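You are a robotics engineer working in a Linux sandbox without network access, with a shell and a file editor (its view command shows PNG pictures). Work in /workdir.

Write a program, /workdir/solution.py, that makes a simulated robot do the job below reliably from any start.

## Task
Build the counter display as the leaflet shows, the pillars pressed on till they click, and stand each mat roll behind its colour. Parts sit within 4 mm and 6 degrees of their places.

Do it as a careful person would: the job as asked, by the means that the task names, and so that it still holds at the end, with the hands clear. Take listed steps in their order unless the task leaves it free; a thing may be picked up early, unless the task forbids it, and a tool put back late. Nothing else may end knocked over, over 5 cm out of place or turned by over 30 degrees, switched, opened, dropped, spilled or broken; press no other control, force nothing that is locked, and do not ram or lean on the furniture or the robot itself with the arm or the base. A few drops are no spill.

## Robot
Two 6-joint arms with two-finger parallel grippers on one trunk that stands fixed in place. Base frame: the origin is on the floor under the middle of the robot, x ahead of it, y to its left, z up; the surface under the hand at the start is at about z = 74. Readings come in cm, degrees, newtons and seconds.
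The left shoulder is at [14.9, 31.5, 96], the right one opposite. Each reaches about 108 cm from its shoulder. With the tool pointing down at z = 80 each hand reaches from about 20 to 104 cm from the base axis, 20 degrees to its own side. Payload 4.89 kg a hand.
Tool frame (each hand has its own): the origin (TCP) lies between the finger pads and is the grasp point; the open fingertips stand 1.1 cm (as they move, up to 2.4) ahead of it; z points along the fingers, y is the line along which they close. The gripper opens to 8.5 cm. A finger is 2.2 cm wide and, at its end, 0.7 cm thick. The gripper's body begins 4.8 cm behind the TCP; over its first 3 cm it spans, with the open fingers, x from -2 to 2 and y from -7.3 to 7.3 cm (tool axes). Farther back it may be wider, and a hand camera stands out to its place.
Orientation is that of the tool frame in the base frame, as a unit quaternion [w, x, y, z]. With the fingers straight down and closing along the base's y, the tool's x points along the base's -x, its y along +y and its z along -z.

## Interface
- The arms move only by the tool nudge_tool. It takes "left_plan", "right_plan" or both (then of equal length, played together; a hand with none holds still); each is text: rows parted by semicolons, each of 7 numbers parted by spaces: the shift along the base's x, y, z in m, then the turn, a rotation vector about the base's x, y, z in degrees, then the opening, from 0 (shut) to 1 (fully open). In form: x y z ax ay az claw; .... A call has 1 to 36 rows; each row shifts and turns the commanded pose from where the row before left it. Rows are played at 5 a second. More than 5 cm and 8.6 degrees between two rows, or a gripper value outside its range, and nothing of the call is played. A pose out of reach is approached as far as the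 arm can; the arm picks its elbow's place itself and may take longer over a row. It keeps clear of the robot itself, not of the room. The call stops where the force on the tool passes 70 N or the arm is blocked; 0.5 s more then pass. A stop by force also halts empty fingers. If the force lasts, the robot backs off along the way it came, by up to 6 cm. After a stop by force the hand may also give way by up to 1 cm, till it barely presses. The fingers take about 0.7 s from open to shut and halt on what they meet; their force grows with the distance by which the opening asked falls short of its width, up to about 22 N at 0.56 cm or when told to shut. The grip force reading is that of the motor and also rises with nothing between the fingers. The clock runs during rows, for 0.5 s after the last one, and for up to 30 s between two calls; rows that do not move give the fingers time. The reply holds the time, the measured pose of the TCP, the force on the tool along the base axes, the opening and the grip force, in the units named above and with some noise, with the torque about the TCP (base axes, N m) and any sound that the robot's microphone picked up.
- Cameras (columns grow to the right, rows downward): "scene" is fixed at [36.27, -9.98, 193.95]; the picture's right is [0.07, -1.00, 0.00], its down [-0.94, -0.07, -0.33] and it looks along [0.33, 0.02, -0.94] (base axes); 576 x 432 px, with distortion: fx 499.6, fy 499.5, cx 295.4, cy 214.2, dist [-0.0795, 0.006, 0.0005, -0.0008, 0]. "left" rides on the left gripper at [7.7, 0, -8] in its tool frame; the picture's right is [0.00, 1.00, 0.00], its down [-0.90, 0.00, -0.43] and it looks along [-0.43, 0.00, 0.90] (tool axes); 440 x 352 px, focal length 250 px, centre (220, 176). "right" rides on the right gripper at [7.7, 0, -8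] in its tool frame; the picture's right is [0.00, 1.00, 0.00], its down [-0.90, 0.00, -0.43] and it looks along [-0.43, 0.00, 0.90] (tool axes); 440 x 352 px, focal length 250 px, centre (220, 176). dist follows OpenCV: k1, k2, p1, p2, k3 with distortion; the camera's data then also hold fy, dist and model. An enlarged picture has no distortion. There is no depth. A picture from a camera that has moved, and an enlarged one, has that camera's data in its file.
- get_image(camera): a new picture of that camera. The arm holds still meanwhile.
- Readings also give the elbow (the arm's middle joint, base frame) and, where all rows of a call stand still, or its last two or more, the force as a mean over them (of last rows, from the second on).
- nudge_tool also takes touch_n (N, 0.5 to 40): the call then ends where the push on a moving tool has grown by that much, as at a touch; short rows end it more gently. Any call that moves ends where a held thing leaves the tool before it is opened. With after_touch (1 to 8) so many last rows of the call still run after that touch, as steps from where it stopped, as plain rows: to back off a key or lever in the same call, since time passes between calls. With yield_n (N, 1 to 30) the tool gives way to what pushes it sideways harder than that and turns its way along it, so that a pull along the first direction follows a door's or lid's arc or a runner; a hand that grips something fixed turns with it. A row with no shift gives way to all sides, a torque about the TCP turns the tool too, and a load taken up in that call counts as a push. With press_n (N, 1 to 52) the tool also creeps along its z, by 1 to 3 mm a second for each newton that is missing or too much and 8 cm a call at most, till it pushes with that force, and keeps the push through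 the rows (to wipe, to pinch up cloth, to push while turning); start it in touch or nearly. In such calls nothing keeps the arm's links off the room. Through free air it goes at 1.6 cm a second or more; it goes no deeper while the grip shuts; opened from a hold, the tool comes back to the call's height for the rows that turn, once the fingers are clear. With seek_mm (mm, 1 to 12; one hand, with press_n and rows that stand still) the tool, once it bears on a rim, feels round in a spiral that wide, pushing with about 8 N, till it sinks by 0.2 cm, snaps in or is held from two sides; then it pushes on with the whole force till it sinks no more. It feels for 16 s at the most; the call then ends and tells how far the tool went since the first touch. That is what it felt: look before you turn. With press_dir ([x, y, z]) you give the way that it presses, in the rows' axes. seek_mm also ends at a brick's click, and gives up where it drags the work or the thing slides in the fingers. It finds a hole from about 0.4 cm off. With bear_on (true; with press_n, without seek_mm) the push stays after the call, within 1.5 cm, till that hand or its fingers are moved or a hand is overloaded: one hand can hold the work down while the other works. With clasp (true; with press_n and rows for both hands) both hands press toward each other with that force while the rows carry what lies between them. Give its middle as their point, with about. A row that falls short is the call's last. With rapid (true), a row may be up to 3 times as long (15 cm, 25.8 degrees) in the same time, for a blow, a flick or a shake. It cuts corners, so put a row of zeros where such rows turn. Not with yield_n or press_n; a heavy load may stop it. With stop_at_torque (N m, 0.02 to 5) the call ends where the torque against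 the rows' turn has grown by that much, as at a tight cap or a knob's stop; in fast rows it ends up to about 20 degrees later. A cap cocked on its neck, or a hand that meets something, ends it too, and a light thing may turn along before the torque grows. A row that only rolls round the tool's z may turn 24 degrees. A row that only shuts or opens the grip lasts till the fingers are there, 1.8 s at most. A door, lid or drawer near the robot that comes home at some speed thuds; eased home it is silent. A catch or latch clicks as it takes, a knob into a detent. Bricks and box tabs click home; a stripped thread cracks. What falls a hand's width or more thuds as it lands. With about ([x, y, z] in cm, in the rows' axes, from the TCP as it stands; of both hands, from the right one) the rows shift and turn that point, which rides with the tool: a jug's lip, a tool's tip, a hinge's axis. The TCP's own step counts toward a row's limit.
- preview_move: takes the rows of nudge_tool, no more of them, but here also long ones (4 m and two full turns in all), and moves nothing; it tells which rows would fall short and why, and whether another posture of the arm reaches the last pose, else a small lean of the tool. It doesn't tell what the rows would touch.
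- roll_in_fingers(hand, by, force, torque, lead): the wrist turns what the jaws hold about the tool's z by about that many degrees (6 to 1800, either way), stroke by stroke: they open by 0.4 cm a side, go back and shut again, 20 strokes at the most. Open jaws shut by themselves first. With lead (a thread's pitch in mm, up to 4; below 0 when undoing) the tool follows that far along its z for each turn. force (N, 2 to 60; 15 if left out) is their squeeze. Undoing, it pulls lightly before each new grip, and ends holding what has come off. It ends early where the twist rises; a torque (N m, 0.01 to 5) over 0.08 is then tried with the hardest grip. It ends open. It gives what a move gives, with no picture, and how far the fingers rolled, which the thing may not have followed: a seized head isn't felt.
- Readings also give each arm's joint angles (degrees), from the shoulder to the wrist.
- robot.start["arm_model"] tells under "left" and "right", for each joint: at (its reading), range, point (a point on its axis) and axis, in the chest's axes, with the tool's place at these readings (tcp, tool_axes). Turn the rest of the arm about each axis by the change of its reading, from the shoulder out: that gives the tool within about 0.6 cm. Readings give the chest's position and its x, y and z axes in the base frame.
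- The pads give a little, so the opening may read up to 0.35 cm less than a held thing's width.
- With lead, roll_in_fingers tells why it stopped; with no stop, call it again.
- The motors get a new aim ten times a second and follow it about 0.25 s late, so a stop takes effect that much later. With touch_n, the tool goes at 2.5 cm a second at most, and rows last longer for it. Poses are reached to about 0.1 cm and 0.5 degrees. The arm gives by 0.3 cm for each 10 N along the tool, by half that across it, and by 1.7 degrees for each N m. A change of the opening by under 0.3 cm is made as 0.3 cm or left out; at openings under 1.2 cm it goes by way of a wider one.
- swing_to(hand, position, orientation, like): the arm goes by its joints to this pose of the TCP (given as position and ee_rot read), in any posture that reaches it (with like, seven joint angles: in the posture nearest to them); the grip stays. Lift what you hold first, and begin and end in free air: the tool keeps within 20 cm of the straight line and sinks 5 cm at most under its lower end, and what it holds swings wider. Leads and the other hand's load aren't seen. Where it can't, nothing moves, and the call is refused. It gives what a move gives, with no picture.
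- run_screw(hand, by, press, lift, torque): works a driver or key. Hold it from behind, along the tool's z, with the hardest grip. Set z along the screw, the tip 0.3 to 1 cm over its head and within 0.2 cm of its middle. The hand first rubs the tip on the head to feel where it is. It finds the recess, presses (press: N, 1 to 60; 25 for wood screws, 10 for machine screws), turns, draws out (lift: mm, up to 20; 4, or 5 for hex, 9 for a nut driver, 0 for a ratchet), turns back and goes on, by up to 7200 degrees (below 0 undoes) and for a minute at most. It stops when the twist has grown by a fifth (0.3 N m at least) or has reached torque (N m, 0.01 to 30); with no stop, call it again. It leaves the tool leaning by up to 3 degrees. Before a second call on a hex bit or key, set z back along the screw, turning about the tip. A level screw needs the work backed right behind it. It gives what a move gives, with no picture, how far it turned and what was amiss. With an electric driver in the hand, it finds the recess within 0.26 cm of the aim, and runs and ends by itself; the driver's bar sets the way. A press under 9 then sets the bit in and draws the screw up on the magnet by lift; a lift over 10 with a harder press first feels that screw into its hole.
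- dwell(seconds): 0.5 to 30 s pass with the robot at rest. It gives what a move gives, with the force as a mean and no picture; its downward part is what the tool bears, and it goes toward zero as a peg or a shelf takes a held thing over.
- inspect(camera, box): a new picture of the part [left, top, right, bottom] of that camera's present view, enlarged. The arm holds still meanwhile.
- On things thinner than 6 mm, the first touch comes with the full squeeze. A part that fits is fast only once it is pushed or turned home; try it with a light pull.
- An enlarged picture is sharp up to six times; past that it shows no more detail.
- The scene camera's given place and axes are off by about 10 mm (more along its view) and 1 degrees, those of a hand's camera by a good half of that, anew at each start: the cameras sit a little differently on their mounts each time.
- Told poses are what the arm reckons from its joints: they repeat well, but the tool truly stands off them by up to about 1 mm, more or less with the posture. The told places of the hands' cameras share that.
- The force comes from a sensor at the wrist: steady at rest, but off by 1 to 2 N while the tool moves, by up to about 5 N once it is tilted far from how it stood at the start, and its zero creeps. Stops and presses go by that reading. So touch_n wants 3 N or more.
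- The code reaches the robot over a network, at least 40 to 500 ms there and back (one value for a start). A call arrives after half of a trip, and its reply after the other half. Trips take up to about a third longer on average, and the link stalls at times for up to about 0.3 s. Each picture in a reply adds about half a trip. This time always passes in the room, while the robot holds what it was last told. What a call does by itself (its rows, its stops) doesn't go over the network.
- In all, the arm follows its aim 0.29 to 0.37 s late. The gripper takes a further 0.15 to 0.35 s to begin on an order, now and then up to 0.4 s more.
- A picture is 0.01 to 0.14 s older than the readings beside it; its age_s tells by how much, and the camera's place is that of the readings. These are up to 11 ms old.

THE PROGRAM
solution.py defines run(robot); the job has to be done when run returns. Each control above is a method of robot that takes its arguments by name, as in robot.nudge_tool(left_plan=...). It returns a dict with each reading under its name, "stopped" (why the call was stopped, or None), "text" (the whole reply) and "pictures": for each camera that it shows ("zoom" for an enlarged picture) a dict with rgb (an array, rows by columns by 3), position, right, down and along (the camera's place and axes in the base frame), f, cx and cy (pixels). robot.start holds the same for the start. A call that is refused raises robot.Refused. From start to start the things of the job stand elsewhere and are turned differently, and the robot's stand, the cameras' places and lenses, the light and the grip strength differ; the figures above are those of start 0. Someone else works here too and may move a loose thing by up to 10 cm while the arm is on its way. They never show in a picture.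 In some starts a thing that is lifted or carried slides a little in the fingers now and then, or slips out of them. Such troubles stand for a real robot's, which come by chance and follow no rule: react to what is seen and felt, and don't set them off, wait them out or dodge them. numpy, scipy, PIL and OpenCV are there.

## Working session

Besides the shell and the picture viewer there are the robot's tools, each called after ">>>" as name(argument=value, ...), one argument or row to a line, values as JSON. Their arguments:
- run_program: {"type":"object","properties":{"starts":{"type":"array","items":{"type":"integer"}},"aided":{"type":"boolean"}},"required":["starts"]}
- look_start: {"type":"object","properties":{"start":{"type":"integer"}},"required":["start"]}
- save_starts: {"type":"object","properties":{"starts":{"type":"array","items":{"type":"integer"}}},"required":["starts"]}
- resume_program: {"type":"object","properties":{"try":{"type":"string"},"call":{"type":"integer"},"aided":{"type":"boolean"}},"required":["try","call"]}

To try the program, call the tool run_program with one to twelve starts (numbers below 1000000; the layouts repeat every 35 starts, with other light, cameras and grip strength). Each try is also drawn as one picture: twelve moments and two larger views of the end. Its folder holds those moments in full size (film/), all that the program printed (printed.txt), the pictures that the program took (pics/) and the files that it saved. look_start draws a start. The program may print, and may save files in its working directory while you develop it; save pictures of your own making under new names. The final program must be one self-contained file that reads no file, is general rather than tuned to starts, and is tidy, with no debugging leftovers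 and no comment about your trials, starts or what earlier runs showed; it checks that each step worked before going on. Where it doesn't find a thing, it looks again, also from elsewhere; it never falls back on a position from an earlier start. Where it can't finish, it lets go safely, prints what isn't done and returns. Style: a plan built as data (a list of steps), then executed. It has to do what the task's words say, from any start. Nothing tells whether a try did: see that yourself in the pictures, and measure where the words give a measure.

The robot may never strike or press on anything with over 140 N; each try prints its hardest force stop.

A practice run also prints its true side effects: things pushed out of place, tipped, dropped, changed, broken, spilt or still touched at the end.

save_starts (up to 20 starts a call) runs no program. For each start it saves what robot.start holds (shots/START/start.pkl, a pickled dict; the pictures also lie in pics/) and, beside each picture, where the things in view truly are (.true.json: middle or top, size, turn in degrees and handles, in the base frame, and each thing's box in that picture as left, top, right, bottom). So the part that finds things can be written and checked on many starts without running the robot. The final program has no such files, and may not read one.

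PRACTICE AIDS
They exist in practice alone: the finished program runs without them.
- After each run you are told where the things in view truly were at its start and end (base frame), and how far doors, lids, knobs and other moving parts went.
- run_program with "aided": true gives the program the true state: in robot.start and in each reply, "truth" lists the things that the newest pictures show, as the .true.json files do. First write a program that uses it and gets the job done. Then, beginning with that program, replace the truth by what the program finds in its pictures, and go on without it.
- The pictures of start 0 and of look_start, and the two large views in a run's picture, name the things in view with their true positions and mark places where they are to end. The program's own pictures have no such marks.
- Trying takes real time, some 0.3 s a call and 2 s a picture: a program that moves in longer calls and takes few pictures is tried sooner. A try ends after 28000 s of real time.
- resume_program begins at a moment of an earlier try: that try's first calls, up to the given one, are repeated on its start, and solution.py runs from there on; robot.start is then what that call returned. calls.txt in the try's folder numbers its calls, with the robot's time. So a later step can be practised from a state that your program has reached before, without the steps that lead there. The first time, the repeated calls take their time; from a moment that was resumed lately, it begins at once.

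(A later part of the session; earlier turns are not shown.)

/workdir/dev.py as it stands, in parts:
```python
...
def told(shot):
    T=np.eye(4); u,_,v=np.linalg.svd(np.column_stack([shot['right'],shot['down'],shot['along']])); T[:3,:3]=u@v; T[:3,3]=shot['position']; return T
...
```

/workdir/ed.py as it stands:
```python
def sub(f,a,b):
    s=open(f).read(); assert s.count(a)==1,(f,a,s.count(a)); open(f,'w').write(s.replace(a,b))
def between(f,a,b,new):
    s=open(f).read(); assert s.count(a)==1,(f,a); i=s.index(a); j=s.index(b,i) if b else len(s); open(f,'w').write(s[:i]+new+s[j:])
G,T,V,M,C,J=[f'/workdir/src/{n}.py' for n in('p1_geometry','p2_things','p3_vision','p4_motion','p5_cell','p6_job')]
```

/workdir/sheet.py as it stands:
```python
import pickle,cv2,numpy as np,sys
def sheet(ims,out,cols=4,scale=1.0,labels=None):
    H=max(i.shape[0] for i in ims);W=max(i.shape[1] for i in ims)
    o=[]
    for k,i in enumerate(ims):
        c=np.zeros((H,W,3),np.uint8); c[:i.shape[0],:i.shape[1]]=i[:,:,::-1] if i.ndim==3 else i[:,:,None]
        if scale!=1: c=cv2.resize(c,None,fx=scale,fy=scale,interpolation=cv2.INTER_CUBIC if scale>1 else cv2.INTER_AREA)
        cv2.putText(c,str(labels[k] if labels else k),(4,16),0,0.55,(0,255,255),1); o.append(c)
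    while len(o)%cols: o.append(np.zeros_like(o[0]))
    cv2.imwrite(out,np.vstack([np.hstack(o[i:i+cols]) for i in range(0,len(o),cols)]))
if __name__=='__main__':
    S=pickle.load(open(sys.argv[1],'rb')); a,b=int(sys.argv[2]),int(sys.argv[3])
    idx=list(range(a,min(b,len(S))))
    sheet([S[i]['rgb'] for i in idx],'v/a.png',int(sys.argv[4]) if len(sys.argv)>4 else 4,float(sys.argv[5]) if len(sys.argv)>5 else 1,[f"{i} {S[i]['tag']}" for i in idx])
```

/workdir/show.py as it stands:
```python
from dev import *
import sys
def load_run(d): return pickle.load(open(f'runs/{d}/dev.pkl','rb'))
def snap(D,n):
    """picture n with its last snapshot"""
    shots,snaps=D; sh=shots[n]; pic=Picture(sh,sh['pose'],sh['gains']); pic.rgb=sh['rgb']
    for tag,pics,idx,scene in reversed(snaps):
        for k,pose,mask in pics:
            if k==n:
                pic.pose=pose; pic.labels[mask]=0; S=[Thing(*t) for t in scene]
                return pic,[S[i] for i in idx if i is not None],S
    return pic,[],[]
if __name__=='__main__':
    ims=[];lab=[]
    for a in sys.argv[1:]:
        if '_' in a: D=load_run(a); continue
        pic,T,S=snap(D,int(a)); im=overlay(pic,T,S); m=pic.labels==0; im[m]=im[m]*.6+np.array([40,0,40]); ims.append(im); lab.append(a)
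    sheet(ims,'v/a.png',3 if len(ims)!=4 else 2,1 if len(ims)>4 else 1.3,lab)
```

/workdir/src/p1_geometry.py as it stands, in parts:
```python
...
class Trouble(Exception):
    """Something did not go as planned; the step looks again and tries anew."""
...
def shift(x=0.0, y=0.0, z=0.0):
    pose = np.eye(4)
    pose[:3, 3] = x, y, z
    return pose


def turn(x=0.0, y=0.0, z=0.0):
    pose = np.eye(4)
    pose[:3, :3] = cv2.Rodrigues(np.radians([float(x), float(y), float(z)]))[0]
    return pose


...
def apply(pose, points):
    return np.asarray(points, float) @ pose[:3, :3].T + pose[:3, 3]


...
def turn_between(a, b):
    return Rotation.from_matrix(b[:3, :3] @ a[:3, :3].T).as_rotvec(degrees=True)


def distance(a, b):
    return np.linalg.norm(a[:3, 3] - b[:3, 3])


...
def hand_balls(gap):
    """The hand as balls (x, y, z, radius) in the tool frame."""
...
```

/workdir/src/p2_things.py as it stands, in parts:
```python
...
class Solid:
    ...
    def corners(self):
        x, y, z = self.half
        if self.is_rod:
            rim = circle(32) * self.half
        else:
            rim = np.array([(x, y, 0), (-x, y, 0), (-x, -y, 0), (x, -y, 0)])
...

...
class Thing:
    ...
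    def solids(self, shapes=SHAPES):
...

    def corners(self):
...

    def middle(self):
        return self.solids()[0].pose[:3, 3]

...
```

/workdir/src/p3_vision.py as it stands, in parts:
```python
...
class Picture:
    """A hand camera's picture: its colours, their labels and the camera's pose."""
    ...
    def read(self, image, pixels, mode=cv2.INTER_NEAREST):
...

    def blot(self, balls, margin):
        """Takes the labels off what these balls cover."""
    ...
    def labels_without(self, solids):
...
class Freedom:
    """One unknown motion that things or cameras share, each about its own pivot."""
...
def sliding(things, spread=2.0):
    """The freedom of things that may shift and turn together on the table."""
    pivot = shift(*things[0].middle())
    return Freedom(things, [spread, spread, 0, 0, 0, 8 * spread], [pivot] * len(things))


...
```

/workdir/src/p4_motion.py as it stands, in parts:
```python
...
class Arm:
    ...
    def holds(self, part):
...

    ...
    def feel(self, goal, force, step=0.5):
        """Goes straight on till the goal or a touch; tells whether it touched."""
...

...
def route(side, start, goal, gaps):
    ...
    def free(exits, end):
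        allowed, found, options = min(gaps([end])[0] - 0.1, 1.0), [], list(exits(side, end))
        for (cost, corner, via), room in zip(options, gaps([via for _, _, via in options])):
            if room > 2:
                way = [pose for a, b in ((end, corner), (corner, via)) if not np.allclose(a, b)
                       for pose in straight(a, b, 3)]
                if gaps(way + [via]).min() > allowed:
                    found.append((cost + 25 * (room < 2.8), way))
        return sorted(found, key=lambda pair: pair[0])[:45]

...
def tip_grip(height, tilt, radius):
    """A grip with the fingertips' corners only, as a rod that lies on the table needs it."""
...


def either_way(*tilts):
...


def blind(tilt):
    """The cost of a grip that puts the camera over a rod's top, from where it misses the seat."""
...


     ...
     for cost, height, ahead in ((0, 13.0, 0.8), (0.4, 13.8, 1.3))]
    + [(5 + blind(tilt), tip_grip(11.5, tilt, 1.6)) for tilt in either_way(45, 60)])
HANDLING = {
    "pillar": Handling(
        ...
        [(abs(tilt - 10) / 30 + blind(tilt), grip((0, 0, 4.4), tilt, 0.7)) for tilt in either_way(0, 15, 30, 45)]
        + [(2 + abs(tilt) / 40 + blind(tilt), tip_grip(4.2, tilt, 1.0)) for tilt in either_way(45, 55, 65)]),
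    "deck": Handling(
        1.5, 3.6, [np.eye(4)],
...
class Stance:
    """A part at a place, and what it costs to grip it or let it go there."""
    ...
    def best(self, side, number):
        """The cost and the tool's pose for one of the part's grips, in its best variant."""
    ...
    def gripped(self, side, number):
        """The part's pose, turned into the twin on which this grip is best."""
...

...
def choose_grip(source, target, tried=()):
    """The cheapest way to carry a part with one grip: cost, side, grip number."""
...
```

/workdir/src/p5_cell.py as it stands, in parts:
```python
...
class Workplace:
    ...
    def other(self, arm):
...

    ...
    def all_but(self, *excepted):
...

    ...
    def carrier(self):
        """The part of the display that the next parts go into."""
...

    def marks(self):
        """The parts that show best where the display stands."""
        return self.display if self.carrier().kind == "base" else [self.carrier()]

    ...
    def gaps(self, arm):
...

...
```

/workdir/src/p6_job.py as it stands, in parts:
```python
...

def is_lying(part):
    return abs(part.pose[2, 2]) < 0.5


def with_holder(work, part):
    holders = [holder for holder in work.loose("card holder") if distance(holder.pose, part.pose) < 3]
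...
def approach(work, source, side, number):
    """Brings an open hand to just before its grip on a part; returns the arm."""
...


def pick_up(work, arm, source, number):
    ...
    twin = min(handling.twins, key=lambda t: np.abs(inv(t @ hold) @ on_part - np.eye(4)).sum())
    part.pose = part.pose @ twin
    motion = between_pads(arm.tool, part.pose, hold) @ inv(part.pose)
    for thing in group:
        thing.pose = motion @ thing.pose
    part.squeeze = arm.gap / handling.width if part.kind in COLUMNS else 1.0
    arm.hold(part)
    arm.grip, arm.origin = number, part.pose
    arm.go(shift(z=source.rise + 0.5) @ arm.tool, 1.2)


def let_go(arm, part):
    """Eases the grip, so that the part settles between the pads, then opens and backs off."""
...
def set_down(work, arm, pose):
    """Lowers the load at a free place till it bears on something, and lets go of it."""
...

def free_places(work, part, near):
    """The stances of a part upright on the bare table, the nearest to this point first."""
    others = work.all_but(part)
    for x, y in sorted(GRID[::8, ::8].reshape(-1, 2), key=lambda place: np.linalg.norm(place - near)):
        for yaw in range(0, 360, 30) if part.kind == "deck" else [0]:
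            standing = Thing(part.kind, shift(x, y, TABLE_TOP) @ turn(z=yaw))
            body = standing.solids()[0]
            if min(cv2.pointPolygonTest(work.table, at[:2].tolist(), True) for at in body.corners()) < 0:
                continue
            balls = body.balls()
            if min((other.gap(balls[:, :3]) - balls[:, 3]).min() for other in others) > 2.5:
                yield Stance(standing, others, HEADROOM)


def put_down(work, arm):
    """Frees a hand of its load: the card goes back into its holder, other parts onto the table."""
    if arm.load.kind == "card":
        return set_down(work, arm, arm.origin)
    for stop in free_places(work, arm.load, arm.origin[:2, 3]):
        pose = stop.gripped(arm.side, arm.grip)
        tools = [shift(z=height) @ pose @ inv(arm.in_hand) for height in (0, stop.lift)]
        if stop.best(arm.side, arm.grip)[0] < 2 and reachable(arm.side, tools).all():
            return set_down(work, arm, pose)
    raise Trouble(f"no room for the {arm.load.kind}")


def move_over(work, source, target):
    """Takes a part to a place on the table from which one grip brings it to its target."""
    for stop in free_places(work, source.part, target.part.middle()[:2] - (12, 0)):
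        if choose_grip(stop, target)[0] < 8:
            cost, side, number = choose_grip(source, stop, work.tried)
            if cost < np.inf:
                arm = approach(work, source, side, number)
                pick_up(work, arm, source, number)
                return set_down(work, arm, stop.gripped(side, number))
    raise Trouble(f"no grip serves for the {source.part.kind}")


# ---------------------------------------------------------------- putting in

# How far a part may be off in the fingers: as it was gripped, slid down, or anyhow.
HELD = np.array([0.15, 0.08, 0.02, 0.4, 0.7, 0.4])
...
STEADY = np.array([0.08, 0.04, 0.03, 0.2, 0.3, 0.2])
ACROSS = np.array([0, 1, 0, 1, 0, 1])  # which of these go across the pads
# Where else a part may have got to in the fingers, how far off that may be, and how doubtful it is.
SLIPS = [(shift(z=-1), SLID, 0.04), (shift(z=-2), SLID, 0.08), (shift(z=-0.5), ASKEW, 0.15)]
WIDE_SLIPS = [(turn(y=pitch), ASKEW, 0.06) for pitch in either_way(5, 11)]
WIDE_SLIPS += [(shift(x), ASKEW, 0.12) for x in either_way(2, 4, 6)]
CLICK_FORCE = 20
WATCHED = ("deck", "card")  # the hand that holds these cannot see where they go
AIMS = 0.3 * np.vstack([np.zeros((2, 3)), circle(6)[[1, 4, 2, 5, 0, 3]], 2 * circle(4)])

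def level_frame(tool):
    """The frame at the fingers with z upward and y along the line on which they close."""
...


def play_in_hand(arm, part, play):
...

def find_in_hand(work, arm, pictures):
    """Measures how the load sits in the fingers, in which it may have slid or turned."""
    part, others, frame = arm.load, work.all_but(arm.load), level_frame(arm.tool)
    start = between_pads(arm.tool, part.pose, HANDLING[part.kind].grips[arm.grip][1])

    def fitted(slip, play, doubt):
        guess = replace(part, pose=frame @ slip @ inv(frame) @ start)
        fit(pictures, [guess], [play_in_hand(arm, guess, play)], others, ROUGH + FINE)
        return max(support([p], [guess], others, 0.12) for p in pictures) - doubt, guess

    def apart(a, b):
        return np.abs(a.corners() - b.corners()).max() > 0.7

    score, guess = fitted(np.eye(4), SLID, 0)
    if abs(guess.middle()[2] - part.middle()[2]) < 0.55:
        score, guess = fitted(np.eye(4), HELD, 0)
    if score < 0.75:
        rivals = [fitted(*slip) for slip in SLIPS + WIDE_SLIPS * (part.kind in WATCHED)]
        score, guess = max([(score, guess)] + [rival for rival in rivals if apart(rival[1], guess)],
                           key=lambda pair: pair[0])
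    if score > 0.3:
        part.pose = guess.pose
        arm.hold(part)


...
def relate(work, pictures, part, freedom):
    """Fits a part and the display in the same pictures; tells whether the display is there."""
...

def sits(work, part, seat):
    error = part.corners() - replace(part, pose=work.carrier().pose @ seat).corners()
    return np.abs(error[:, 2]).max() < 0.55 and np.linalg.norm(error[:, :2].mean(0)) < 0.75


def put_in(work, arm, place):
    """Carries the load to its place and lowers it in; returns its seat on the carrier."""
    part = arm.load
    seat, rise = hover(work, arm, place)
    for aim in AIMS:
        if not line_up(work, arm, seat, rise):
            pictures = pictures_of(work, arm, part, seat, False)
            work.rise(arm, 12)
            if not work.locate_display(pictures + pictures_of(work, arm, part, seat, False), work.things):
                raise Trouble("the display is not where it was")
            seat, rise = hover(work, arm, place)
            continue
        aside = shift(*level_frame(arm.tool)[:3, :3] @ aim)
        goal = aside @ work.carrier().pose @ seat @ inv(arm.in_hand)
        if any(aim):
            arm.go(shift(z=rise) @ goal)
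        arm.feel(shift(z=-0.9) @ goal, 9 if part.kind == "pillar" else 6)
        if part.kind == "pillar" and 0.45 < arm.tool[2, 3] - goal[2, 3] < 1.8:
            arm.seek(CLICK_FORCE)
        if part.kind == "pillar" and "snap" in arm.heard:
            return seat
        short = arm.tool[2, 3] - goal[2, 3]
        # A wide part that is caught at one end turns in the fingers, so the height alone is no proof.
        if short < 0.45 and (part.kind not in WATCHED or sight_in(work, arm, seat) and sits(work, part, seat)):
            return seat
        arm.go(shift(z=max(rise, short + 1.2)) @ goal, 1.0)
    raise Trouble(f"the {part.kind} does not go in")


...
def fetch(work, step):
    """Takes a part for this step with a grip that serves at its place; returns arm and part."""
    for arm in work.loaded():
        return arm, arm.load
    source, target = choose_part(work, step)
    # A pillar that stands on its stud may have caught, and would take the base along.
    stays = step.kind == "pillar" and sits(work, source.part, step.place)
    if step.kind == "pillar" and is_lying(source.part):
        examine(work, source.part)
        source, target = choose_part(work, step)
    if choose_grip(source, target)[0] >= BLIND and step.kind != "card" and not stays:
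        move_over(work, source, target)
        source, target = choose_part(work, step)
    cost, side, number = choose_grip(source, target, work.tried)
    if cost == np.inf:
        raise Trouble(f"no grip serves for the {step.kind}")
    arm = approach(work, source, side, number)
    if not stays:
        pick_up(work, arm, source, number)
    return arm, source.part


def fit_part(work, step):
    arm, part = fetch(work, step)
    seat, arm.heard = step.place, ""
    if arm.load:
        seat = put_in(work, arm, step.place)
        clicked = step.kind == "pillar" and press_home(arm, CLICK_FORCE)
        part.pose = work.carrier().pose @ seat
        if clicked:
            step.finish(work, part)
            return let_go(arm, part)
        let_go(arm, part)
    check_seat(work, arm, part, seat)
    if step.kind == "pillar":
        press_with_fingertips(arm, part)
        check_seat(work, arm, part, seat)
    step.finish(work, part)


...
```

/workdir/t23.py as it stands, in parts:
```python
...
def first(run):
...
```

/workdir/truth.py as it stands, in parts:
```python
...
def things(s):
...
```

```bash
cd /workdir && cat > t34.py <<'E'
# residual mount error per run and side, from all pictures with true base / deck / standing pillar poses
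from show import *
from multiprocessing import Pool
def truth_things(sh):
    out=[]
    for x in sh['truth'] or []:
        if x['tilt']: continue
        c=np.array(x['centre'])
        if x['name']=='display base': out.append(Thing('base',shift(*c[:2],74)@turn(z=x['yaw'])))
    return out
def one(d):
    shots,snaps=load_run(d); res=[]
    P={'left':[],'right':[]}; B=None; seen=set()
    # side by the wrist position of the camera's own arm
    for tag,pics,idx,scene in snaps:
        S=[Thing(*t) for t in scene]
        if tag not in('sight','locate'): continue
        if tag=='sight' and S[idx[0]].kind!='pillar': continue
        if tag=='locate' and pics[0][0]>0: continue
        base=next(t for t in S if t.kind=='base')
        if B is None: B=base; S0=S
        if distance(B.pose,base.pose)>1: continue
        if tag=='sight':
            if idx[0] in seen: continue
            seen.add(idx[0]); k,pose,mask=pics[0]; p=Picture(shots[k],pose,shots[k]['gains']); p.labels[mask]=0
            p.labels=p.labels_without([s for t in S if t.kind=='pillar' for s in t.solids()]); p.k=k
            P.setdefault('near',[]).append(p)
    far=[]
    for k in range(14):
        p=Picture(shots[k],shots[k]['pose'],shots[k]['gains']); p.k=k; hand=hand_balls(8.5); tool=told(shots[k])@inv(CAMERA)
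        p.blot(np.column_stack([apply(tool,hand[:,:3]),hand[:,3]]),.7); far.append(p)
    mounts={}
    for p in far+P.get('near',[]):
        m=inv(told(shots[p.k]))@p.pose; key=min(mounts,key=lambda q:np.abs(mounts[q][0][:3,:3]-m[:3,:3]).sum(),default=None)
        if key is None or np.abs(mounts[key][0][:3,:3]-m[:3,:3]).sum()>2e-3: key=len(mounts); mounts[key]=(m,[])
        mounts[key][1].append(p)
    F=[Freedom(v[1],[.5]*6) for v in mounts.values()]; allp=far+P.get('near',[])
    deck=[t for t in S0 if t.kind=='deck']
    b=[x for x in shots[0]['truth']+shots[3]['truth'] if x['name']=='display base'][0]['centre']; e0=B.pose[:2,3]-b[:2]
    fit(allp,[B],F+[sliding([B],.5)],S0,FINE+FINE)
    return d+' '+' | '.join(f'n{len(f.movers)} {f.amount*.5}' for f in F)+f' base {e0} -> {B.pose[:2,3]-b[:2]}'
if __name__=='__main__':
    ds=[d.split('/')[1] for r in sys.argv[1].split(',') for d in sorted(glob.glob(f'runs/{r}_*'))]
    for r in Pool(2).map(one,ds): print(r)
E
OMP_NUM_THREADS=1 python3 t34.py 025,027
```

```text
025_start10 n10 [ 0.13  0.06 -0.03  0.09 -0.16  0.06] | n8 [-0.01  0.1   0.05  0.1  -0.03  0.13] base [-0.07  0.05] -> [-0.08  0.07]
025_start11 n9 [ 0.05 -0.24  0.03 -0.33 -0.04 -0.11] | n8 [ 0.21  0.04  0.01  0.05 -0.27  0.15] base [-0.1  -0.03] -> [-0.16 -0.04]
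025_start12 n10 [-0.03  0.07  0.01  0.1   0.05 -0.03] | n8 [ 0.03 -0.    0.02 -0.   -0.03 -0.02] base [0.05 0.04] -> [0.05 0.04]
025_start13 n9 [-0.08 -0.01  0.01 -0.02  0.09  0.05] | n9 [-0.11  0.01 -0.06 -0.02  0.12  0.09] base [-0.01 -0.03] -> [-0.01 -0.02]
025_start14 n10 [ 0.06  0.02  0.    0.02 -0.05  0.01] | n8 [ 0.08 -0.07  0.22 -0.12 -0.15  0.04] base [-0.04  0.06] -> [-0.04  0.06]
025_start4 n11 [ 0.12  0.03 -0.07  0.03 -0.14 -0.01] | n7 [ 0.02 -0.06  0.07 -0.06 -0.03 -0.04] base [-0.03 -0.02] -> [-0.01 -0.01]
025_start7 n10 [ 0.09  0.07 -0.03  0.07 -0.12 -0.01] | n8 [-0.   -0.06  0.03 -0.07 -0.01 -0.01] base [-0.08 -0.  ] -> [-0.08 -0.01]
025_start8 n8 [ 0.08  0.07 -0.01  0.08 -0.09 -0.08] | n10 [ 0.02 -0.01 -0.05 -0.03 -0.01  0.02] base [-0.02  0.04] -> [-0.03  0.03]
027_start0 n8 [-0.12  0.08  0.01  0.08  0.15  0.05] | n7 [-0.    0.01 -0.03  0.    0.   -0.03] | n1 [-0.05 -0.   -0.01  0.04  0.    0.1 ] | n1 [ 0.02  0.03  0.01 -0.02 -0.18  0.19] | n1 [ 0.18  0.04  0.05  0.12 -0.48  0.11] base [-0.06  0.01] -> [-0.06  0.01]
027_start11 n7 [-0.03 -0.03  0.17 -0.02  0.1  -0.27] | n7 [ 0.06 -0.    0.06  0.   -0.09  0.26] | n1 [ 0.19  0.02  0.05 -0.04 -0.1   0.12] | n1 [ 0.09 -0.11 -0.08  0.01  0.08  0.07] | n1 [ 0.09  0.04  0.03 -0.01 -0.15  0.22] base [ 0.01 -0.03] -> [-0.17 -0.04]
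027_start15 n10 [ 0.05 -0.04 -0.01 -0.06 -0.06 -0.  ] | n7 [ 0.05  0.02  0.05  0.01 -0.07 -0.07] base [-0.04 -0.1 ] -> [-0.03 -0.1 ]
027_start16 n8 [-0.16 -0.02  0.06 -0.03  0.19  0.1 ] | n7 [-0.   -0.01 -0.04 -0.03  0.02 -0.04] | n1 [ 0.07  0.09 -0.    0.1  -0.11 -0.09] | n1 [ 0.01 -0.03 -0.    0.01  0.05 -0.26] | n1 [-0.03  0.1  -0.    0.11  0.11 -0.25] base [ 0.14 -0.12] -> [ 0.14 -0.12]
027_start17 n8 [-0.08  0.04  0.01  0.04  0.1   0.01] | n7 [ 0.01  0.    0.01  0.   -0.02  0.01] | n1 [-0.01  0.01  0.02  0.01 -0.06  0.01] | n1 [ 0.04 -0.02 -0.    0.08  0.    0.08] | n1 [-0.    0.11 -0.02  0.19  0.38 -0.22] base [-0.03 -0.04] -> [-0.03 -0.04]
027_start19 n8 [-0.09  0.12  0.09  0.13  0.11  0.02] | n7 [-0.02  0.16 -0.1   0.15  0.03  0.01] | n1 [-0.07  0.06 -0.01 -0.01  0.03  0.03] | n1 [ 0.01  0.11  0.02 -0.01 -0.09  0.15] | n1 [ 0.05  0.12  0.03  0.17 -0.11  0.07] base [0.03 0.04] -> [0.04 0.03]
027_start2 n7 [-0.06 -0.03  0.04 -0.04  0.07  0.1 ] | n7 [ 0.12 -0.07  0.06 -0.09 -0.14 -0.11] | n1 [-0.24  0.01  0.04 -0.   -0.03 -0.05] | n1 [ 0.09  0.04  0.02 -0.   -0.04  0.01] | n1 [ 0.09  0.03 -0.01  0.03 -0.04  0.09] | n1 [ 0.39 -0.07  0.12 -0.13 -0.47 -0.1 ] base [ 0.03 -0.11] -> [ 0.04 -0.12]
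027_start6 n7 [-0.06 -0.09  0.05 -0.11  0.08  0.04] | n7 [-0.01  0.05 -0.06  0.06  0.02  0.02] | n1 [ 0.02  0.07 -0.01  0.08  0.17 -0.02] | n1 [-0.05  0.01 -0.    0.02  0.17 -0.3 ] | n1 [-0.07 -0.03 -0.04 -0.01  0.12 -0.18] | n1 [-0.15 -0.   -0.02  0.04  0.2  -0.19] base [-0.03  0.04] -> [-0.03  0.04]
```

```bash
cd /workdir && cat > t35.py <<'E'
# roll in-hand error when fitted from the true pose plus a simulated slide
from show import *
import dev, types, os
from multiprocessing import Pool
dev.between_pads=lambda tool,pose,hold: pose
exec(os.environ.get('X',''))
KIND=os.environ.get('KIND','roll'); H=7.5 if KIND=='roll' else 3.55
def one(d):
    D=load_run(d); shots,snaps=D; seen=set(); out=[]
    for tag,pics,idx,scene in snaps:
        if tag!='sight' or KIND not in scene[idx[0]][0] or (idx[0],len(idx)) in seen: continue
        seen.add((idx[0],len(idx))); n=pics[0][0]
        for slide in (0,.4,.8):
            pic,T,S=snap(D,n); part=T[0]; marks=T[1:]; base=marks[0]
            pic.pose=pic.pose
            c=apply(part.pose,[0,0,H])
            q=min(shots[n]['truth'],key=lambda x:np.linalg.norm(c-x['centre']))
            b=[x for x in shots[n]['truth'] if x['name']==('hole deck' if KIND=='roll' else 'display base')]
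            if q['tilt']>0 or not b or b[0]['tilt']>0 or part.pose[2,2]<0: break
            b=b[0]; mid=[0,0,1.3 if KIND=='roll' else 1.5]
            true=part.pose.copy(); ax=true[:3,2]; true=turn(*np.degrees(np.cross(ax,UP)))@true
            true[:3,3]=np.array(q['centre'])-H*UP
            if np.linalg.norm(apply(base.pose,mid)-b['centre'])>1: break
            part.pose=true@shift(*np.random.default_rng(n).normal(0,(.07,.07,.02))+slide*UP)
            arm=types.SimpleNamespace(load=part,tool=pic.pose@inv(CAMERA),grip=0,hold=lambda p:None)
            work=types.SimpleNamespace(all_but=lambda p:[t for t in S if t is not p],marks=lambda:marks,display=marks,things=S)
            dev.find_in_hand(work,arm,[pic])
            dev.relate(work,[pic],part,dev.play_in_hand(arm,part,dev.STEADY))
            eb=apply(base.pose,mid)-b['centre']; F=level_frame(arm.tool)[:3,:3]
            e=[(apply(part.pose,h*UP)-apply(true,h*UP)-eb)@F for h in (0,7)]
            out.append((slide,n,e[0][0],e[1][0],e[0][2],(turn_between(true,part.pose)@F)[1]))
    return out
if __name__=='__main__':
    ds=[d.split('/')[1] for r in sys.argv[1].split(',') for d in sorted(glob.glob(f'runs/{r}_*'))]
    v=np.array([x for r in Pool(2).map(one,ds) for x in r])
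    for s in (0,.4,.8):
        w=v[v[:,0]==s,2:]; print(' ',s,len(w),'mean',w.mean(0),'rms',np.sqrt((w**2).mean(0)),'max',np.abs(w).max(0))
E
export OMP_NUM_THREADS=1; r(){ echo "$1"; X="$1" python3 t35.py 024,025; }
r ""; r "dev.HELD[:]=.1,.08,.3,.4,.5,.4; dev.STEADY[:]=.08,.04,.1,.2,.3,.2";  r "dev.HELD[:]=.15,.08,.15,.4,.3,.4; dev.STEADY[:]=.08,.04,.15,.2,.2,.2"; KIND=pillar r "";  KIND=pillar r "dev.HELD[:]=.1,.08,.3,.4,.5,.4; dev.STEADY[:]=.08,.04,.1,.2,.3,.2"; 
```

```text
  0 63 mean [ 0.02  0.   -0.01 -0.18] rms [0.08 0.06 0.11 0.42] max [0.38 0.2  0.6  1.62]
  0.4 63 mean [ 0.01 -0.13  0.11 -1.17] rms [0.24 0.24 0.51 1.34] max [1.21 0.59 2.35 5.08]
  0.8 63 mean [ 0.01 -0.01  0.02 -0.21] rms [0.06 0.07 0.1  0.41] max [0.15 0.18 0.23 1.18]
dev.HELD[:]=.1,.08,.3,.4,.5,.4; dev.STEADY[:]=.08,.04,.1,.2,.3,.2
  0 63 mean [ 0.02  0.01 -0.01 -0.14] rms [0.09 0.08 0.15 0.4 ] max [0.38 0.19 0.6  1.66]
  0.4 63 mean [ 0.01  0.    0.01 -0.12] rms [0.06 0.07 0.1  0.29] max [0.17 0.18 0.22 0.77]
  0.8 63 mean [ 0.01 -0.01  0.02 -0.21] rms [0.06 0.08 0.1  0.43] max [0.16 0.18 0.22 1.26]
dev.HELD[:]=.15,.08,.15,.4,.3,.4; dev.STEADY[:]=.08,.04,.15,.2,.2,.2
  0 63 mean [ 0.02  0.01 -0.01 -0.08] rms [0.09 0.07 0.15 0.33] max [0.38 0.2  0.6  1.67]
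  0.4 63 mean [ 0.01 -0.    0.02 -0.12] rms [0.06 0.06 0.1  0.2 ] max [0.14 0.15 0.22 0.65]
  0.8 63 mean [ 0.01 -0.02  0.03 -0.23] rms [0.06 0.08 0.1  0.44] max [0.16 0.19 0.21 1.33]

  0 40 mean [ 0.   -0.05 -0.01 -0.41] rms [0.05 0.11 0.03 0.8 ] max [0.13 0.29 0.09 1.79]
  0.4 40 mean [-0.26 -0.2   0.23  0.51] rms [0.31 0.26 0.35 1.3 ] max [0.66 0.43 0.83 6.8 ]
  0.8 40 mean [ 0.03 -0.07 -0.04 -0.8 ] rms [0.07 0.14 0.08 1.37] max [0.18 0.4  0.21 3.85]
dev.HELD[:]=.1,.08,.3,.4,.5,.4; dev.STEADY[:]=.08,.04,.1,.2,.3,.2
  0 40 mean [ 0.02  0.01 -0.04 -0.13] rms [0.06 0.05 0.08 0.21] max [0.15 0.12 0.27 0.51]
  0.4 40 mean [ 0.02 -0.   -0.04 -0.18] rms [0.06 0.05 0.07 0.31] max [0.12 0.12 0.22 1.28]
  0.8 40 mean [ 0.02 -0.08 -0.03 -0.8 ] rms [0.06 0.14 0.07 1.38] max [0.15 0.4  0.21 3.88]
```

```bash
cd /workdir && python3 - <<'E'
from ed import *
s=open('t35.py').read()
s=s.replace("for slide in (0,.4,.8):","for case,(slide,pitch) in enumerate(CASES):").replace("out.append((slide,","out.append((case,")
s=s.replace("def one(d):","CASES=[(0,0),(.5,0),(1.3,0),(0,2),(0,-2),(.4,4),(.4,-4),(0,8)]\ndef one(d):")
s=s.replace("            work=types","            Fr=level_frame(arm.tool); part.pose=Fr@turn(y=pitch)@inv(Fr)@part.pose\n            work=types")
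s=s.replace("for s in (0,.4,.8):","for s in range(len(CASES)):").replace("print(' ',s,len(w),'mean',w.mean(0),'rms',np.sqrt((w**2).mean(0)),'max',np.abs(w).max(0))","print(' ',CASES[s],'p50',np.median(abs(w),0),'p90',np.percentile(abs(w),90,0),'max',np.abs(w).max(0))")
s=s.replace("if q['tilt']>0 or","if (d,n)==('025_start7',66) or q['tilt']>0 or")
open('t35.py','w').write(s)
between(J,"# How far a part may be off","ACROSS =","""# How far a part may be off in the fingers: slid down, turned as well, anyhow, or once measured.
SLID = np.array([0.1, 0.08, 0.5, 0.4, 0.3, 0.4])
TURNED = np.array([0.1, 0.08, 0.5, 0.4, 4.0, 0.4])
ASKEW = np.array([1.0, 0.1, 1.0, 1.0, 10.0, 1.0])
STEADY = np.array([0.08, 0.04, 0.1, 0.2, 0.2, 0.2])
""")
between(J,"    def apart(a, b):","    if score > 0.3:","""    def apart(a, b):
        return np.abs(a.corners() - b.corners()).max()

    score, guess = fitted(np.eye(4), SLID, 0)
    turned = fitted(np.eye(4), TURNED, TD)
    if np.linalg.norm(turn_between(guess.pose, turned[1].pose)) > TA and turned[0] > score:
        score, guess = turned
    if score < 0.75:
        rivals = [fitted(*slip) for slip in SLIPS + WIDE_SLIPS * (part.kind in WATCHED)]
        score, guess = max([(score, guess)] + [rival for rival in rivals if apart(rival[1], guess) > 0.7],
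                           key=lambda pair: pair[0])
""")
sub(J,"CLICK_FORCE = 20\n","CLICK_FORCE = 20\nTD,TA=0,1.2\n")
E
export OMP_NUM_THREADS=1; r(){ echo "$1"; X="$1" python3 t35.py 025; }
r ""; KIND=pillar r ""; r "dev.TD=-1"
```

```text
  (0, 0) p50 [0.03 0.03 0.08 0.15] p90 [0.1  0.11 0.18 0.25] max [0.14 0.13 0.27 0.57]
  (0.5, 0) p50 [0.04 0.04 0.07 0.16] p90 [0.1  0.11 0.17 0.25] max [0.14 0.14 0.27 0.56]
  (1.3, 0) p50 [0.04 0.04 0.08 0.15] p90 [0.1  0.11 0.17 0.24] max [0.13 0.13 0.25 0.55]
  (0, 2) p50 [0.06 0.13 0.16 0.75] p90 [0.15 0.27 0.33 1.11] max [0.19 0.29 0.49 1.59]
  (0, -2) p50 [0.03 0.12 0.12 0.99] p90 [0.11 0.18 0.21 1.35] max [0.34 0.21 0.62 1.74]
  (0.4, 4) p50 [0.04 0.05 0.1  0.25] p90 [0.1  0.14 0.18 0.43] max [0.14 0.16 0.3  1.12]
  (0.4, -4) p50 [0.04 0.06 0.1  0.3 ] p90 [0.75 0.33 0.21 3.6 ] max [1.5  0.71 1.03 6.49]
  (0, 8) p50 [1.46 0.17 0.11 7.99] p90 [2.36 1.34 0.42 9.41] max [ 2.66  1.54  1.08 18.36]

  (0, 0) p50 [0.04 0.04 0.05 0.06] p90 [0.11 0.11 0.12 0.12] max [0.12 0.12 0.17 0.13]
  (0.5, 0) p50 [0.04 0.04 0.05 0.05] p90 [0.11 0.11 0.12 0.11] max [0.12 0.11 0.17 0.12]
  (1.3, 0) p50 [0.04 0.04 0.06 0.04] p90 [0.12 0.1  0.12 0.27] max [0.14 0.12 0.17 2.1 ]
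  (0, 2) p50 [0.06 0.23 0.08 1.71] p90 [0.12 0.3  0.17 1.89] max [0.13 0.31 0.19 2.02]
  (0, -2) p50 [0.05 0.19 0.04 1.78] p90 [0.14 0.27 0.13 1.98] max [0.18 0.29 0.16 2.02]
  (0.4, 4) p50 [0.08 0.47 0.13 3.58] p90 [0.13 0.53 0.24 3.76] max [0.29 0.61 0.25 3.84]
  (0.4, -4) p50 [0.09 0.18 0.07 2.76] p90 [0.15 0.53 0.14 3.83] max [0.25 0.55 0.22 3.95]
  (0, 8) p50 [0.11 0.13 0.04 1.33] p90 [0.71 0.8  0.14 7.93] max [0.8  1.   0.29 8.07]
dev.TD=-1
  (0, 0) p50 [0.03 0.03 0.08 0.15] p90 [0.1  0.12 0.18 0.26] max [0.32 0.13 0.6  1.51]
  (0.5, 0) p50 [0.04 0.04 0.07 0.16] p90 [0.1  0.11 0.17 0.25] max [0.14 0.14 0.27 0.56]
  (1.3, 0) p50 [0.04 0.05 0.1  0.15] p90 [0.66 0.23 0.38 3.21] max [1.72 0.69 1.75 8.47]
  (0, 2) p50 [0.06 0.12 0.14 0.75] p90 [0.16 0.26 0.34 1.08] max [0.32 0.29 0.71 1.59]
  (0, -2) p50 [0.03 0.12 0.12 0.99] p90 [0.11 0.18 0.21 1.35] max [0.34 0.21 0.62 1.74]
  (0.4, 4) p50 [0.04 0.05 0.1  0.25] p90 [0.1  0.14 0.18 0.43] max [0.14 0.16 0.3  1.12]
  (0.4, -4) p50 [0.05 0.09 0.1  0.3 ] p90 [1.85 0.91 0.32 7.99] max [2.35 1.16 0.43 9.81]
  (0, 8) p50 [1.25 0.24 0.1  4.96] p90 [2.36 1.34 0.44 9.41] max [ 2.66  1.44  1.08 18.36]
```

```bash
cd /workdir && export OMP_NUM_THREADS=1; r(){ echo "$1"; X="$1" python3 t35.py 025,024 | cut -c1-120; }
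r "dev.SLIPS+=[(turn(y=p),dev.TURNED,.04) for p in (-11,-5,5,11)]"; KIND=pillar r "dev.SLIPS+=[(turn(y=p),dev.TURNED,.04) for p in (-11,-5,5,11)]"
```

```text
dev.SLIPS+=[(turn(y=p),dev.TURNED,.04) for p in (-11,-5,5,11)]
  (0, 0) p50 [0.04 0.03 0.09 0.13] p90 [0.1  0.12 0.16 0.26] max [0.17 0.19 0.27 0.57]
  (0.5, 0) p50 [0.04 0.04 0.09 0.13] p90 [0.1  0.11 0.16 0.26] max [0.17 0.18 0.27 0.56]
  (1.3, 0) p50 [0.04 0.04 0.09 0.13] p90 [0.1  0.11 0.16 0.28] max [0.16 0.16 0.25 0.55]
  (0, 2) p50 [0.06 0.13 0.15 0.75] p90 [0.15 0.27 0.29 1.04] max [0.22 0.32 0.49 1.59]
  (0, -2) p50 [0.04 0.12 0.12 0.99] p90 [0.28 0.19 0.43 1.44] max [0.39 0.26 0.62 2.05]
  (0.4, 4) p50 [0.04 0.06 0.11 0.23] p90 [0.11 0.14 0.17 0.76] max [0.17 0.18 0.3  1.12]
  (0.4, -4) p50 [0.05 0.08 0.1  0.33] p90 [0.57 0.17 0.2  3.46] max [0.88 0.44 1.2  3.72]
  (0, 8) p50 [0.03 0.06 0.11 0.24] p90 [0.11 0.14 0.17 0.74] max [0.33 0.24 0.72 1.12]
dev.SLIPS+=[(turn(y=p),dev.TURNED,.04) for p in (-11,-5,5,11)]
  (0, 0) p50 [0.03 0.03 0.04 0.06] p90 [0.11 0.11 0.12 0.16] max [0.15 0.33 0.28 2.51]
  (0.5, 0) p50 [0.04 0.03 0.04 0.05] p90 [0.11 0.11 0.11 0.15] max [0.15 0.36 0.27 2.69]
  (1.3, 0) p50 [0.03 0.03 0.04 0.06] p90 [0.11 0.11 0.12 0.24] max [0.15 0.39 0.27 2.91]
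  (0, 2) p50 [0.05 0.21 0.05 1.71] p90 [0.12 0.3  0.17 1.86] max [0.18 0.31 0.24 2.02]
  (0, -2) p50 [0.05 0.21 0.04 1.77] p90 [0.13 0.28 0.13 1.98] max [0.18 0.3  0.2  2.04]
  (0.4, 4) p50 [0.08 0.38 0.06 3.54] p90 [0.19 0.55 0.24 3.76] max [0.69 0.66 0.42 6.59]
  (0.4, -4) p50 [0.07 0.2  0.06 2.32] p90 [0.14 0.53 0.2  3.82] max [0.25 0.56 0.22 3.95]
  (0, 8) p50 [0.05 0.06 0.04 0.67] p90 [0.57 0.8  0.14 7.73] max [0.75 1.   0.29 8.02]
```

```bash
cd /workdir && python3 - <<'E'
from ed import *
sub(J,"TD,TA=0,1.2\n","")
between(J,"SLIPS = [(shift(z=-1)","CLICK_FORCE","""SLIPS = [(shift(z=-1), SLID, 0.04), (shift(z=-2), SLID, 0.08), (shift(z=-0.5), ASKEW, 0.15)]
SLIPS += [(turn(y=pitch), TURNED, 0.04) for pitch in either_way(5, 11)]
WIDE_SLIPS = [(shift(x), ASKEW, 0.12) for x in either_way(2, 4, 6)]
""")
between(J,"    def apart(a, b):","    if score > 0.3:","""    def better(best, rivals, apart):
        \"\"\"A rival counts only where it differs from the simpler guess by more than the noise.\"\"\"
        unlike = [rival for rival in rivals if np.abs(rival[1].corners() - best[1].corners()).max() > apart]
        return max([best] + unlike, key=lambda pair: pair[0])

    score, guess = better(fitted(np.eye(4), SLID, 0), [fitted(np.eye(4), TURNED, 0)], 0.3)
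    if score < 0.75:
        slips = SLIPS + WIDE_SLIPS * (part.kind in WATCHED)
        score, guess = better((score, guess), [fitted(*slip) for slip in slips], 0.5)
""")
# upright rods do not spin in a fit
sub(J,'''def is_lying(part):
    return abs(part.pose[2, 2]) < 0.5


''','')
sub(T,'''    def middle(self):''','''    def is_rod(self):
        return SHAPES[self.kind][0].is_rod

    def is_lying(self):
        return abs(self.pose[2, 2]) < 0.5

    def middle(self):''')
sub(J,'is_lying(source.part)','source.part.is_lying()')
sub(V,"""    return Freedom(things, [spread, spread, 0, 0, 0, 8 * spread], [pivot] * len(things))""",
"""    spin = 0 if things[0].is_rod() and not things[0].is_lying() else 8 * spread
    return Freedom(things, [spread, spread, 0, 0, 0, spin], [pivot] * len(things))""")
# lift along the part's axis; put it back if that fails
sub(J,"""    arm.go(shift(z=source.rise + 0.5) @ arm.tool, 1.2)
""","""    gripped, axis = arm.tool, part.pose[:3, 2] * np.sign(part.pose[2, 2])
    try:
        arm.go(shift(*(axis if axis[2] > 0.95 else UP) * (source.rise + 0.5)) @ gripped, 1.2)
    except Trouble:
        if arm.holds(part):
            arm.feel(gripped, 4)
            let_go(arm, part)
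        raise
""")
sub(M,"""                if gaps(way + [via]).min() > allowed:
""","""                rooms = gaps(way + [via])
                drags = any(room < -0.6 and np.hypot(*(pose - end)[:2, 3]) > 0.1 for pose, room in zip(way, rooms))
                if rooms.min() > allowed and not drags:
""")
# rolls are let go of once they are through the deck
sub(J,"""        if part.kind == "pillar" and "snap" in arm.heard:
            return seat
        short = arm.tool[2, 3] - goal[2, 3]
""","""        short = arm.tool[2, 3] - goal[2, 3]
        if part.kind == "pillar" and "snap" in arm.heard:
            return seat
        if part.kind in COLUMNS and short < 4:
            return seat  # it is through the deck, which would come along if it were drawn out askew
""")
between(J,"def sits(","def put_in",'''def sits(work, part, seat):
    found, wanted = part.corners(), replace(part, pose=work.carrier().pose @ seat).corners()
    return (np.abs(np.sort(found[:, 2]) - np.sort(wanted[:, 2])).max() < 0.55
            and np.linalg.norm((found - wanted).mean(0)[:2]) < 0.75)


''')
sub(C,'''    def marks(self):''','''    def seat(self, place):
        """A place on the base, told from the carrier."""
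        return inv(self.carrier().pose) @ self.display[0].pose @ place

    def marks(self):''')
sub(J,'''    # A pillar that stands on its stud may have caught, and would take the base along.
    stays = step.kind == "pillar" and sits(work, source.part, step.place)
''','''    # A pillar or roll that already stands in its seat is not lifted: it might take more along.
    stays = source.part.is_rod() and sits(work, source.part, work.seat(step.place))
''')
sub(J,'seat, arm.heard = step.place, ""','seat, arm.heard = work.seat(step.place), ""')
# lying stops and grips from above
sub(M,"""    + [(5 + blind(tilt), tip_grip(11.5, tilt, 1.6)) for tilt in either_way(45, 60)])""",
"""    + [(5 + blind(tilt), tip_grip(11.5, tilt, 1.6)) for tilt in either_way(45, 60)]
    + [(6 + abs(height - 7.5), tip_grip(height, 90, 1.6)) for height in (4.5, 7.5, 10.5)])""")
sub(M,"""for tilt in either_way(45, 55, 65)]),""","""for tilt in either_way(45, 55, 65)]
        + [(4, tip_grip(height, tilt, 1.0)) for height in (1.5, 3.0, 4.5) for tilt in either_way(90)]),""")
between(J,"def free_places(","def put_down",'''def free_places(work, part, near):
    """The stances of a part on the bare table, the nearest to this point first."""
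    others = work.all_but(part)
    rests = [turn(z=yaw) for yaw in (range(0, 360, 30) if part.kind == "deck" else [0])]
    if part.is_rod() and part.is_lying():
        rests += [turn(z=yaw) @ RESTS[part.kind][1][0] for yaw in range(0, 360, 45)]
    for x, y in sorted(GRID[::8, ::8].reshape(-1, 2), key=lambda place: np.linalg.norm(place - near)):
        for rest in rests:
            resting = Thing(part.kind, shift(x, y, TABLE_TOP) @ rest)
            body = resting.solids()[0]
            if min(cv2.pointPolygonTest(work.table, at[:2].tolist(), True) for at in body.corners()) < 0:
                continue
            balls = body.balls()
            if min((other.gap(balls[:, :3]) - balls[:, 3]).min() for other in others) > 2.5:
                yield Stance(resting, others, HEADROOM)


''')
between(J,"def move_over(","# ---------------------------------------------------------------- putting in",'''def move_over(work, source, target):
    """Takes a part to a place on the table from which one grip brings it to its target."""
    if choose_grip(source, source)[0] < np.inf:
        for stop in free_places(work, source.part, target.part.middle()[:2] - (12, 0)):
            cost, side, number = choose_grip(source, stop, work.tried)
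            if cost < np.inf and choose_grip(stop, target)[0] < 8:
                arm = approach(work, source, side, number)
                pick_up(work, arm, source, number)
                return set_down(work, arm, stop.gripped(side, number))
    raise Trouble(f"no grip serves for the {source.part.kind}")


''')
E
export OMP_NUM_THREADS=1; python3 t35.py 025 | cut -c1-120; KIND=pillar python3 t35.py 025 | cut -c1-120;  grep -A14 "STEP the header" runs/027_start0/log.txt | cut -c1-250
```

```text
  (0, 0) p50 [0.03 0.03 0.08 0.15] p90 [0.1  0.11 0.18 0.25] max [0.14 0.13 0.27 0.57]
  (0.5, 0) p50 [0.04 0.04 0.07 0.16] p90 [0.1  0.11 0.17 0.25] max [0.14 0.14 0.27 0.56]
  (1.3, 0) p50 [0.04 0.04 0.08 0.15] p90 [0.1  0.11 0.17 0.24] max [0.13 0.13 0.25 0.55]
  (0, 2) p50 [0.06 0.12 0.14 0.87] p90 [0.13 0.26 0.33 1.21] max [0.19 0.29 0.49 1.59]
  (0, -2) p50 [0.04 0.12 0.12 0.99] p90 [0.11 0.17 0.21 1.35] max [0.31 0.21 0.56 1.74]
  (0.4, 4) p50 [0.04 0.05 0.1  0.25] p90 [0.1  0.14 0.18 0.43] max [0.14 0.41 0.35 2.81]
  (0.4, -4) p50 [0.04 0.05 0.1  0.28] p90 [0.1  0.13 0.17 0.82] max [0.49 0.15 1.03 3.48]
  (0, 8) p50 [0.03 0.05 0.1  0.24] p90 [0.11 0.14 0.18 0.69] max [0.33 0.24 0.72 1.12]
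  (0, 0) p50 [0.04 0.04 0.05 0.06] p90 [0.11 0.11 0.12 0.12] max [0.12 0.12 0.17 0.13]
  (0.5, 0) p50 [0.04 0.04 0.05 0.05] p90 [0.11 0.11 0.12 0.11] max [0.12 0.11 0.17 0.12]
  (1.3, 0) p50 [0.04 0.04 0.06 0.05] p90 [0.11 0.11 0.12 0.12] max [0.12 0.14 0.17 0.47]
  (0, 2) p50 [0.06 0.24 0.09 1.76] p90 [0.12 0.3  0.17 1.89] max [0.2  0.31 0.19 2.02]
  (0, -2) p50 [0.05 0.22 0.03 1.83] p90 [0.14 0.28 0.13 1.98] max [0.18 0.29 0.16 2.02]
  (0.4, 4) p50 [0.08 0.47 0.13 3.59] p90 [0.13 0.53 0.24 3.84] max [0.29 0.61 0.25 3.87]
  (0.4, -4) p50 [0.07 0.33 0.07 3.47] p90 [0.16 0.53 0.14 3.9 ] max [0.25 0.55 0.22 3.95]
  (0, 8) p50 [0.05 0.06 0.04 0.61] p90 [0.14 0.8  0.14 7.63] max [0.15 1.   0.29 7.78]
 516.4 #219 STEP the header card in its slot
 528.2 #221   PICK card left grip 48 tilt 40 at [96.40 24.91 75.60] cost 3.1
 535.0 #223    settle card True pic 54 moved [-.11 .05 0] sup 0.68 err [-.11 -.04 0] yaw -1.6 tilt 0.0/0
 539.9 #225    . l 5 None   p [96.37, 25.57, 89.54] F [-0.9, -0.1, 1.2] gap 6.0
 561.4 #233   sight True pic 55 inhand [-3.25 .02 3.26] [-.16 -.43 .01] sup 0.63 carrier [0 -.12] -0.21 sup 0.83 err [3.75 -2.64 -.10] yaw 0.5 tilt 0.5/1 | err [-.05 -.10 0] yaw 0.3
 566.7 #236   sight True pic 57 inhand [3.63 .01 -2.95] [.15 -.34 .15] sup 0.79 carrier [-.01 .03] 0.02 sup 0.93 err [0 .03 -.13] yaw 0.3 tilt 0.4/0 | err [-.06 -.06 0] yaw 0.3
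 571.9 #239   sight True pic 59 inhand [-.10 -.01 .07] [-.01 .31 -.15] sup 0.82 carrier [-.02 -.01] -0.05 sup 0.91 err [0 .01 -.06] yaw -0.1 tilt 0.6/0 | err [-.08 -.07 0] yaw 0.2
 577.5 #241   . l 6    p [79.16, -11.25, 96.91] F [-0.5, -1.0, 1.3] gap 0.42
 577.5 #243   sight True pic 61 inhand [-.01 .01 -.04] [0 .83 .01] sup 0.86 carrier [-.02 -.04] -0.10 sup 0.96 err [.05 .04 -.08] yaw 0.4 tilt 0.3/0 | err [-.09 -.11 0] yaw 0.1
 583.9 #248   CHECK pic 63 off [0 0 0] [0 0 0] sup 0.80 carrier 0.94 err [.14 -.09 0] yaw 0.2 tilt 0.0/0
 630.7 #263  LOCATE True base* 0.81 pill* 0.21 pill* 0.64 pill* 0.60 pill* 0.69 deck* 0.95 red * 0.69 red * 0.63 pink* 0.76 pink* 0.61 purp* 0.74 purp* 0.74 card* 0.74 leaf 0.90 roll 0.97
 630.7 #263 free_hands -> 
 637.7 #264 FINAL card 0.15/0 deck 0.00/0 pill 0.06/0 pill 0.07/0 pill 0.07/0 pill 0.12/0 roll 0.04/0 roll 0.05/0 roll 0.06/0 roll 0.07/0 roll 0.07/0 roll 0.18/0
 637.7 #264 END real 507s cpu 86s pics 71
```

```bash
cd /workdir && python3 show.py 027_start0 55 56 57 58
```

```text
(no output)
```

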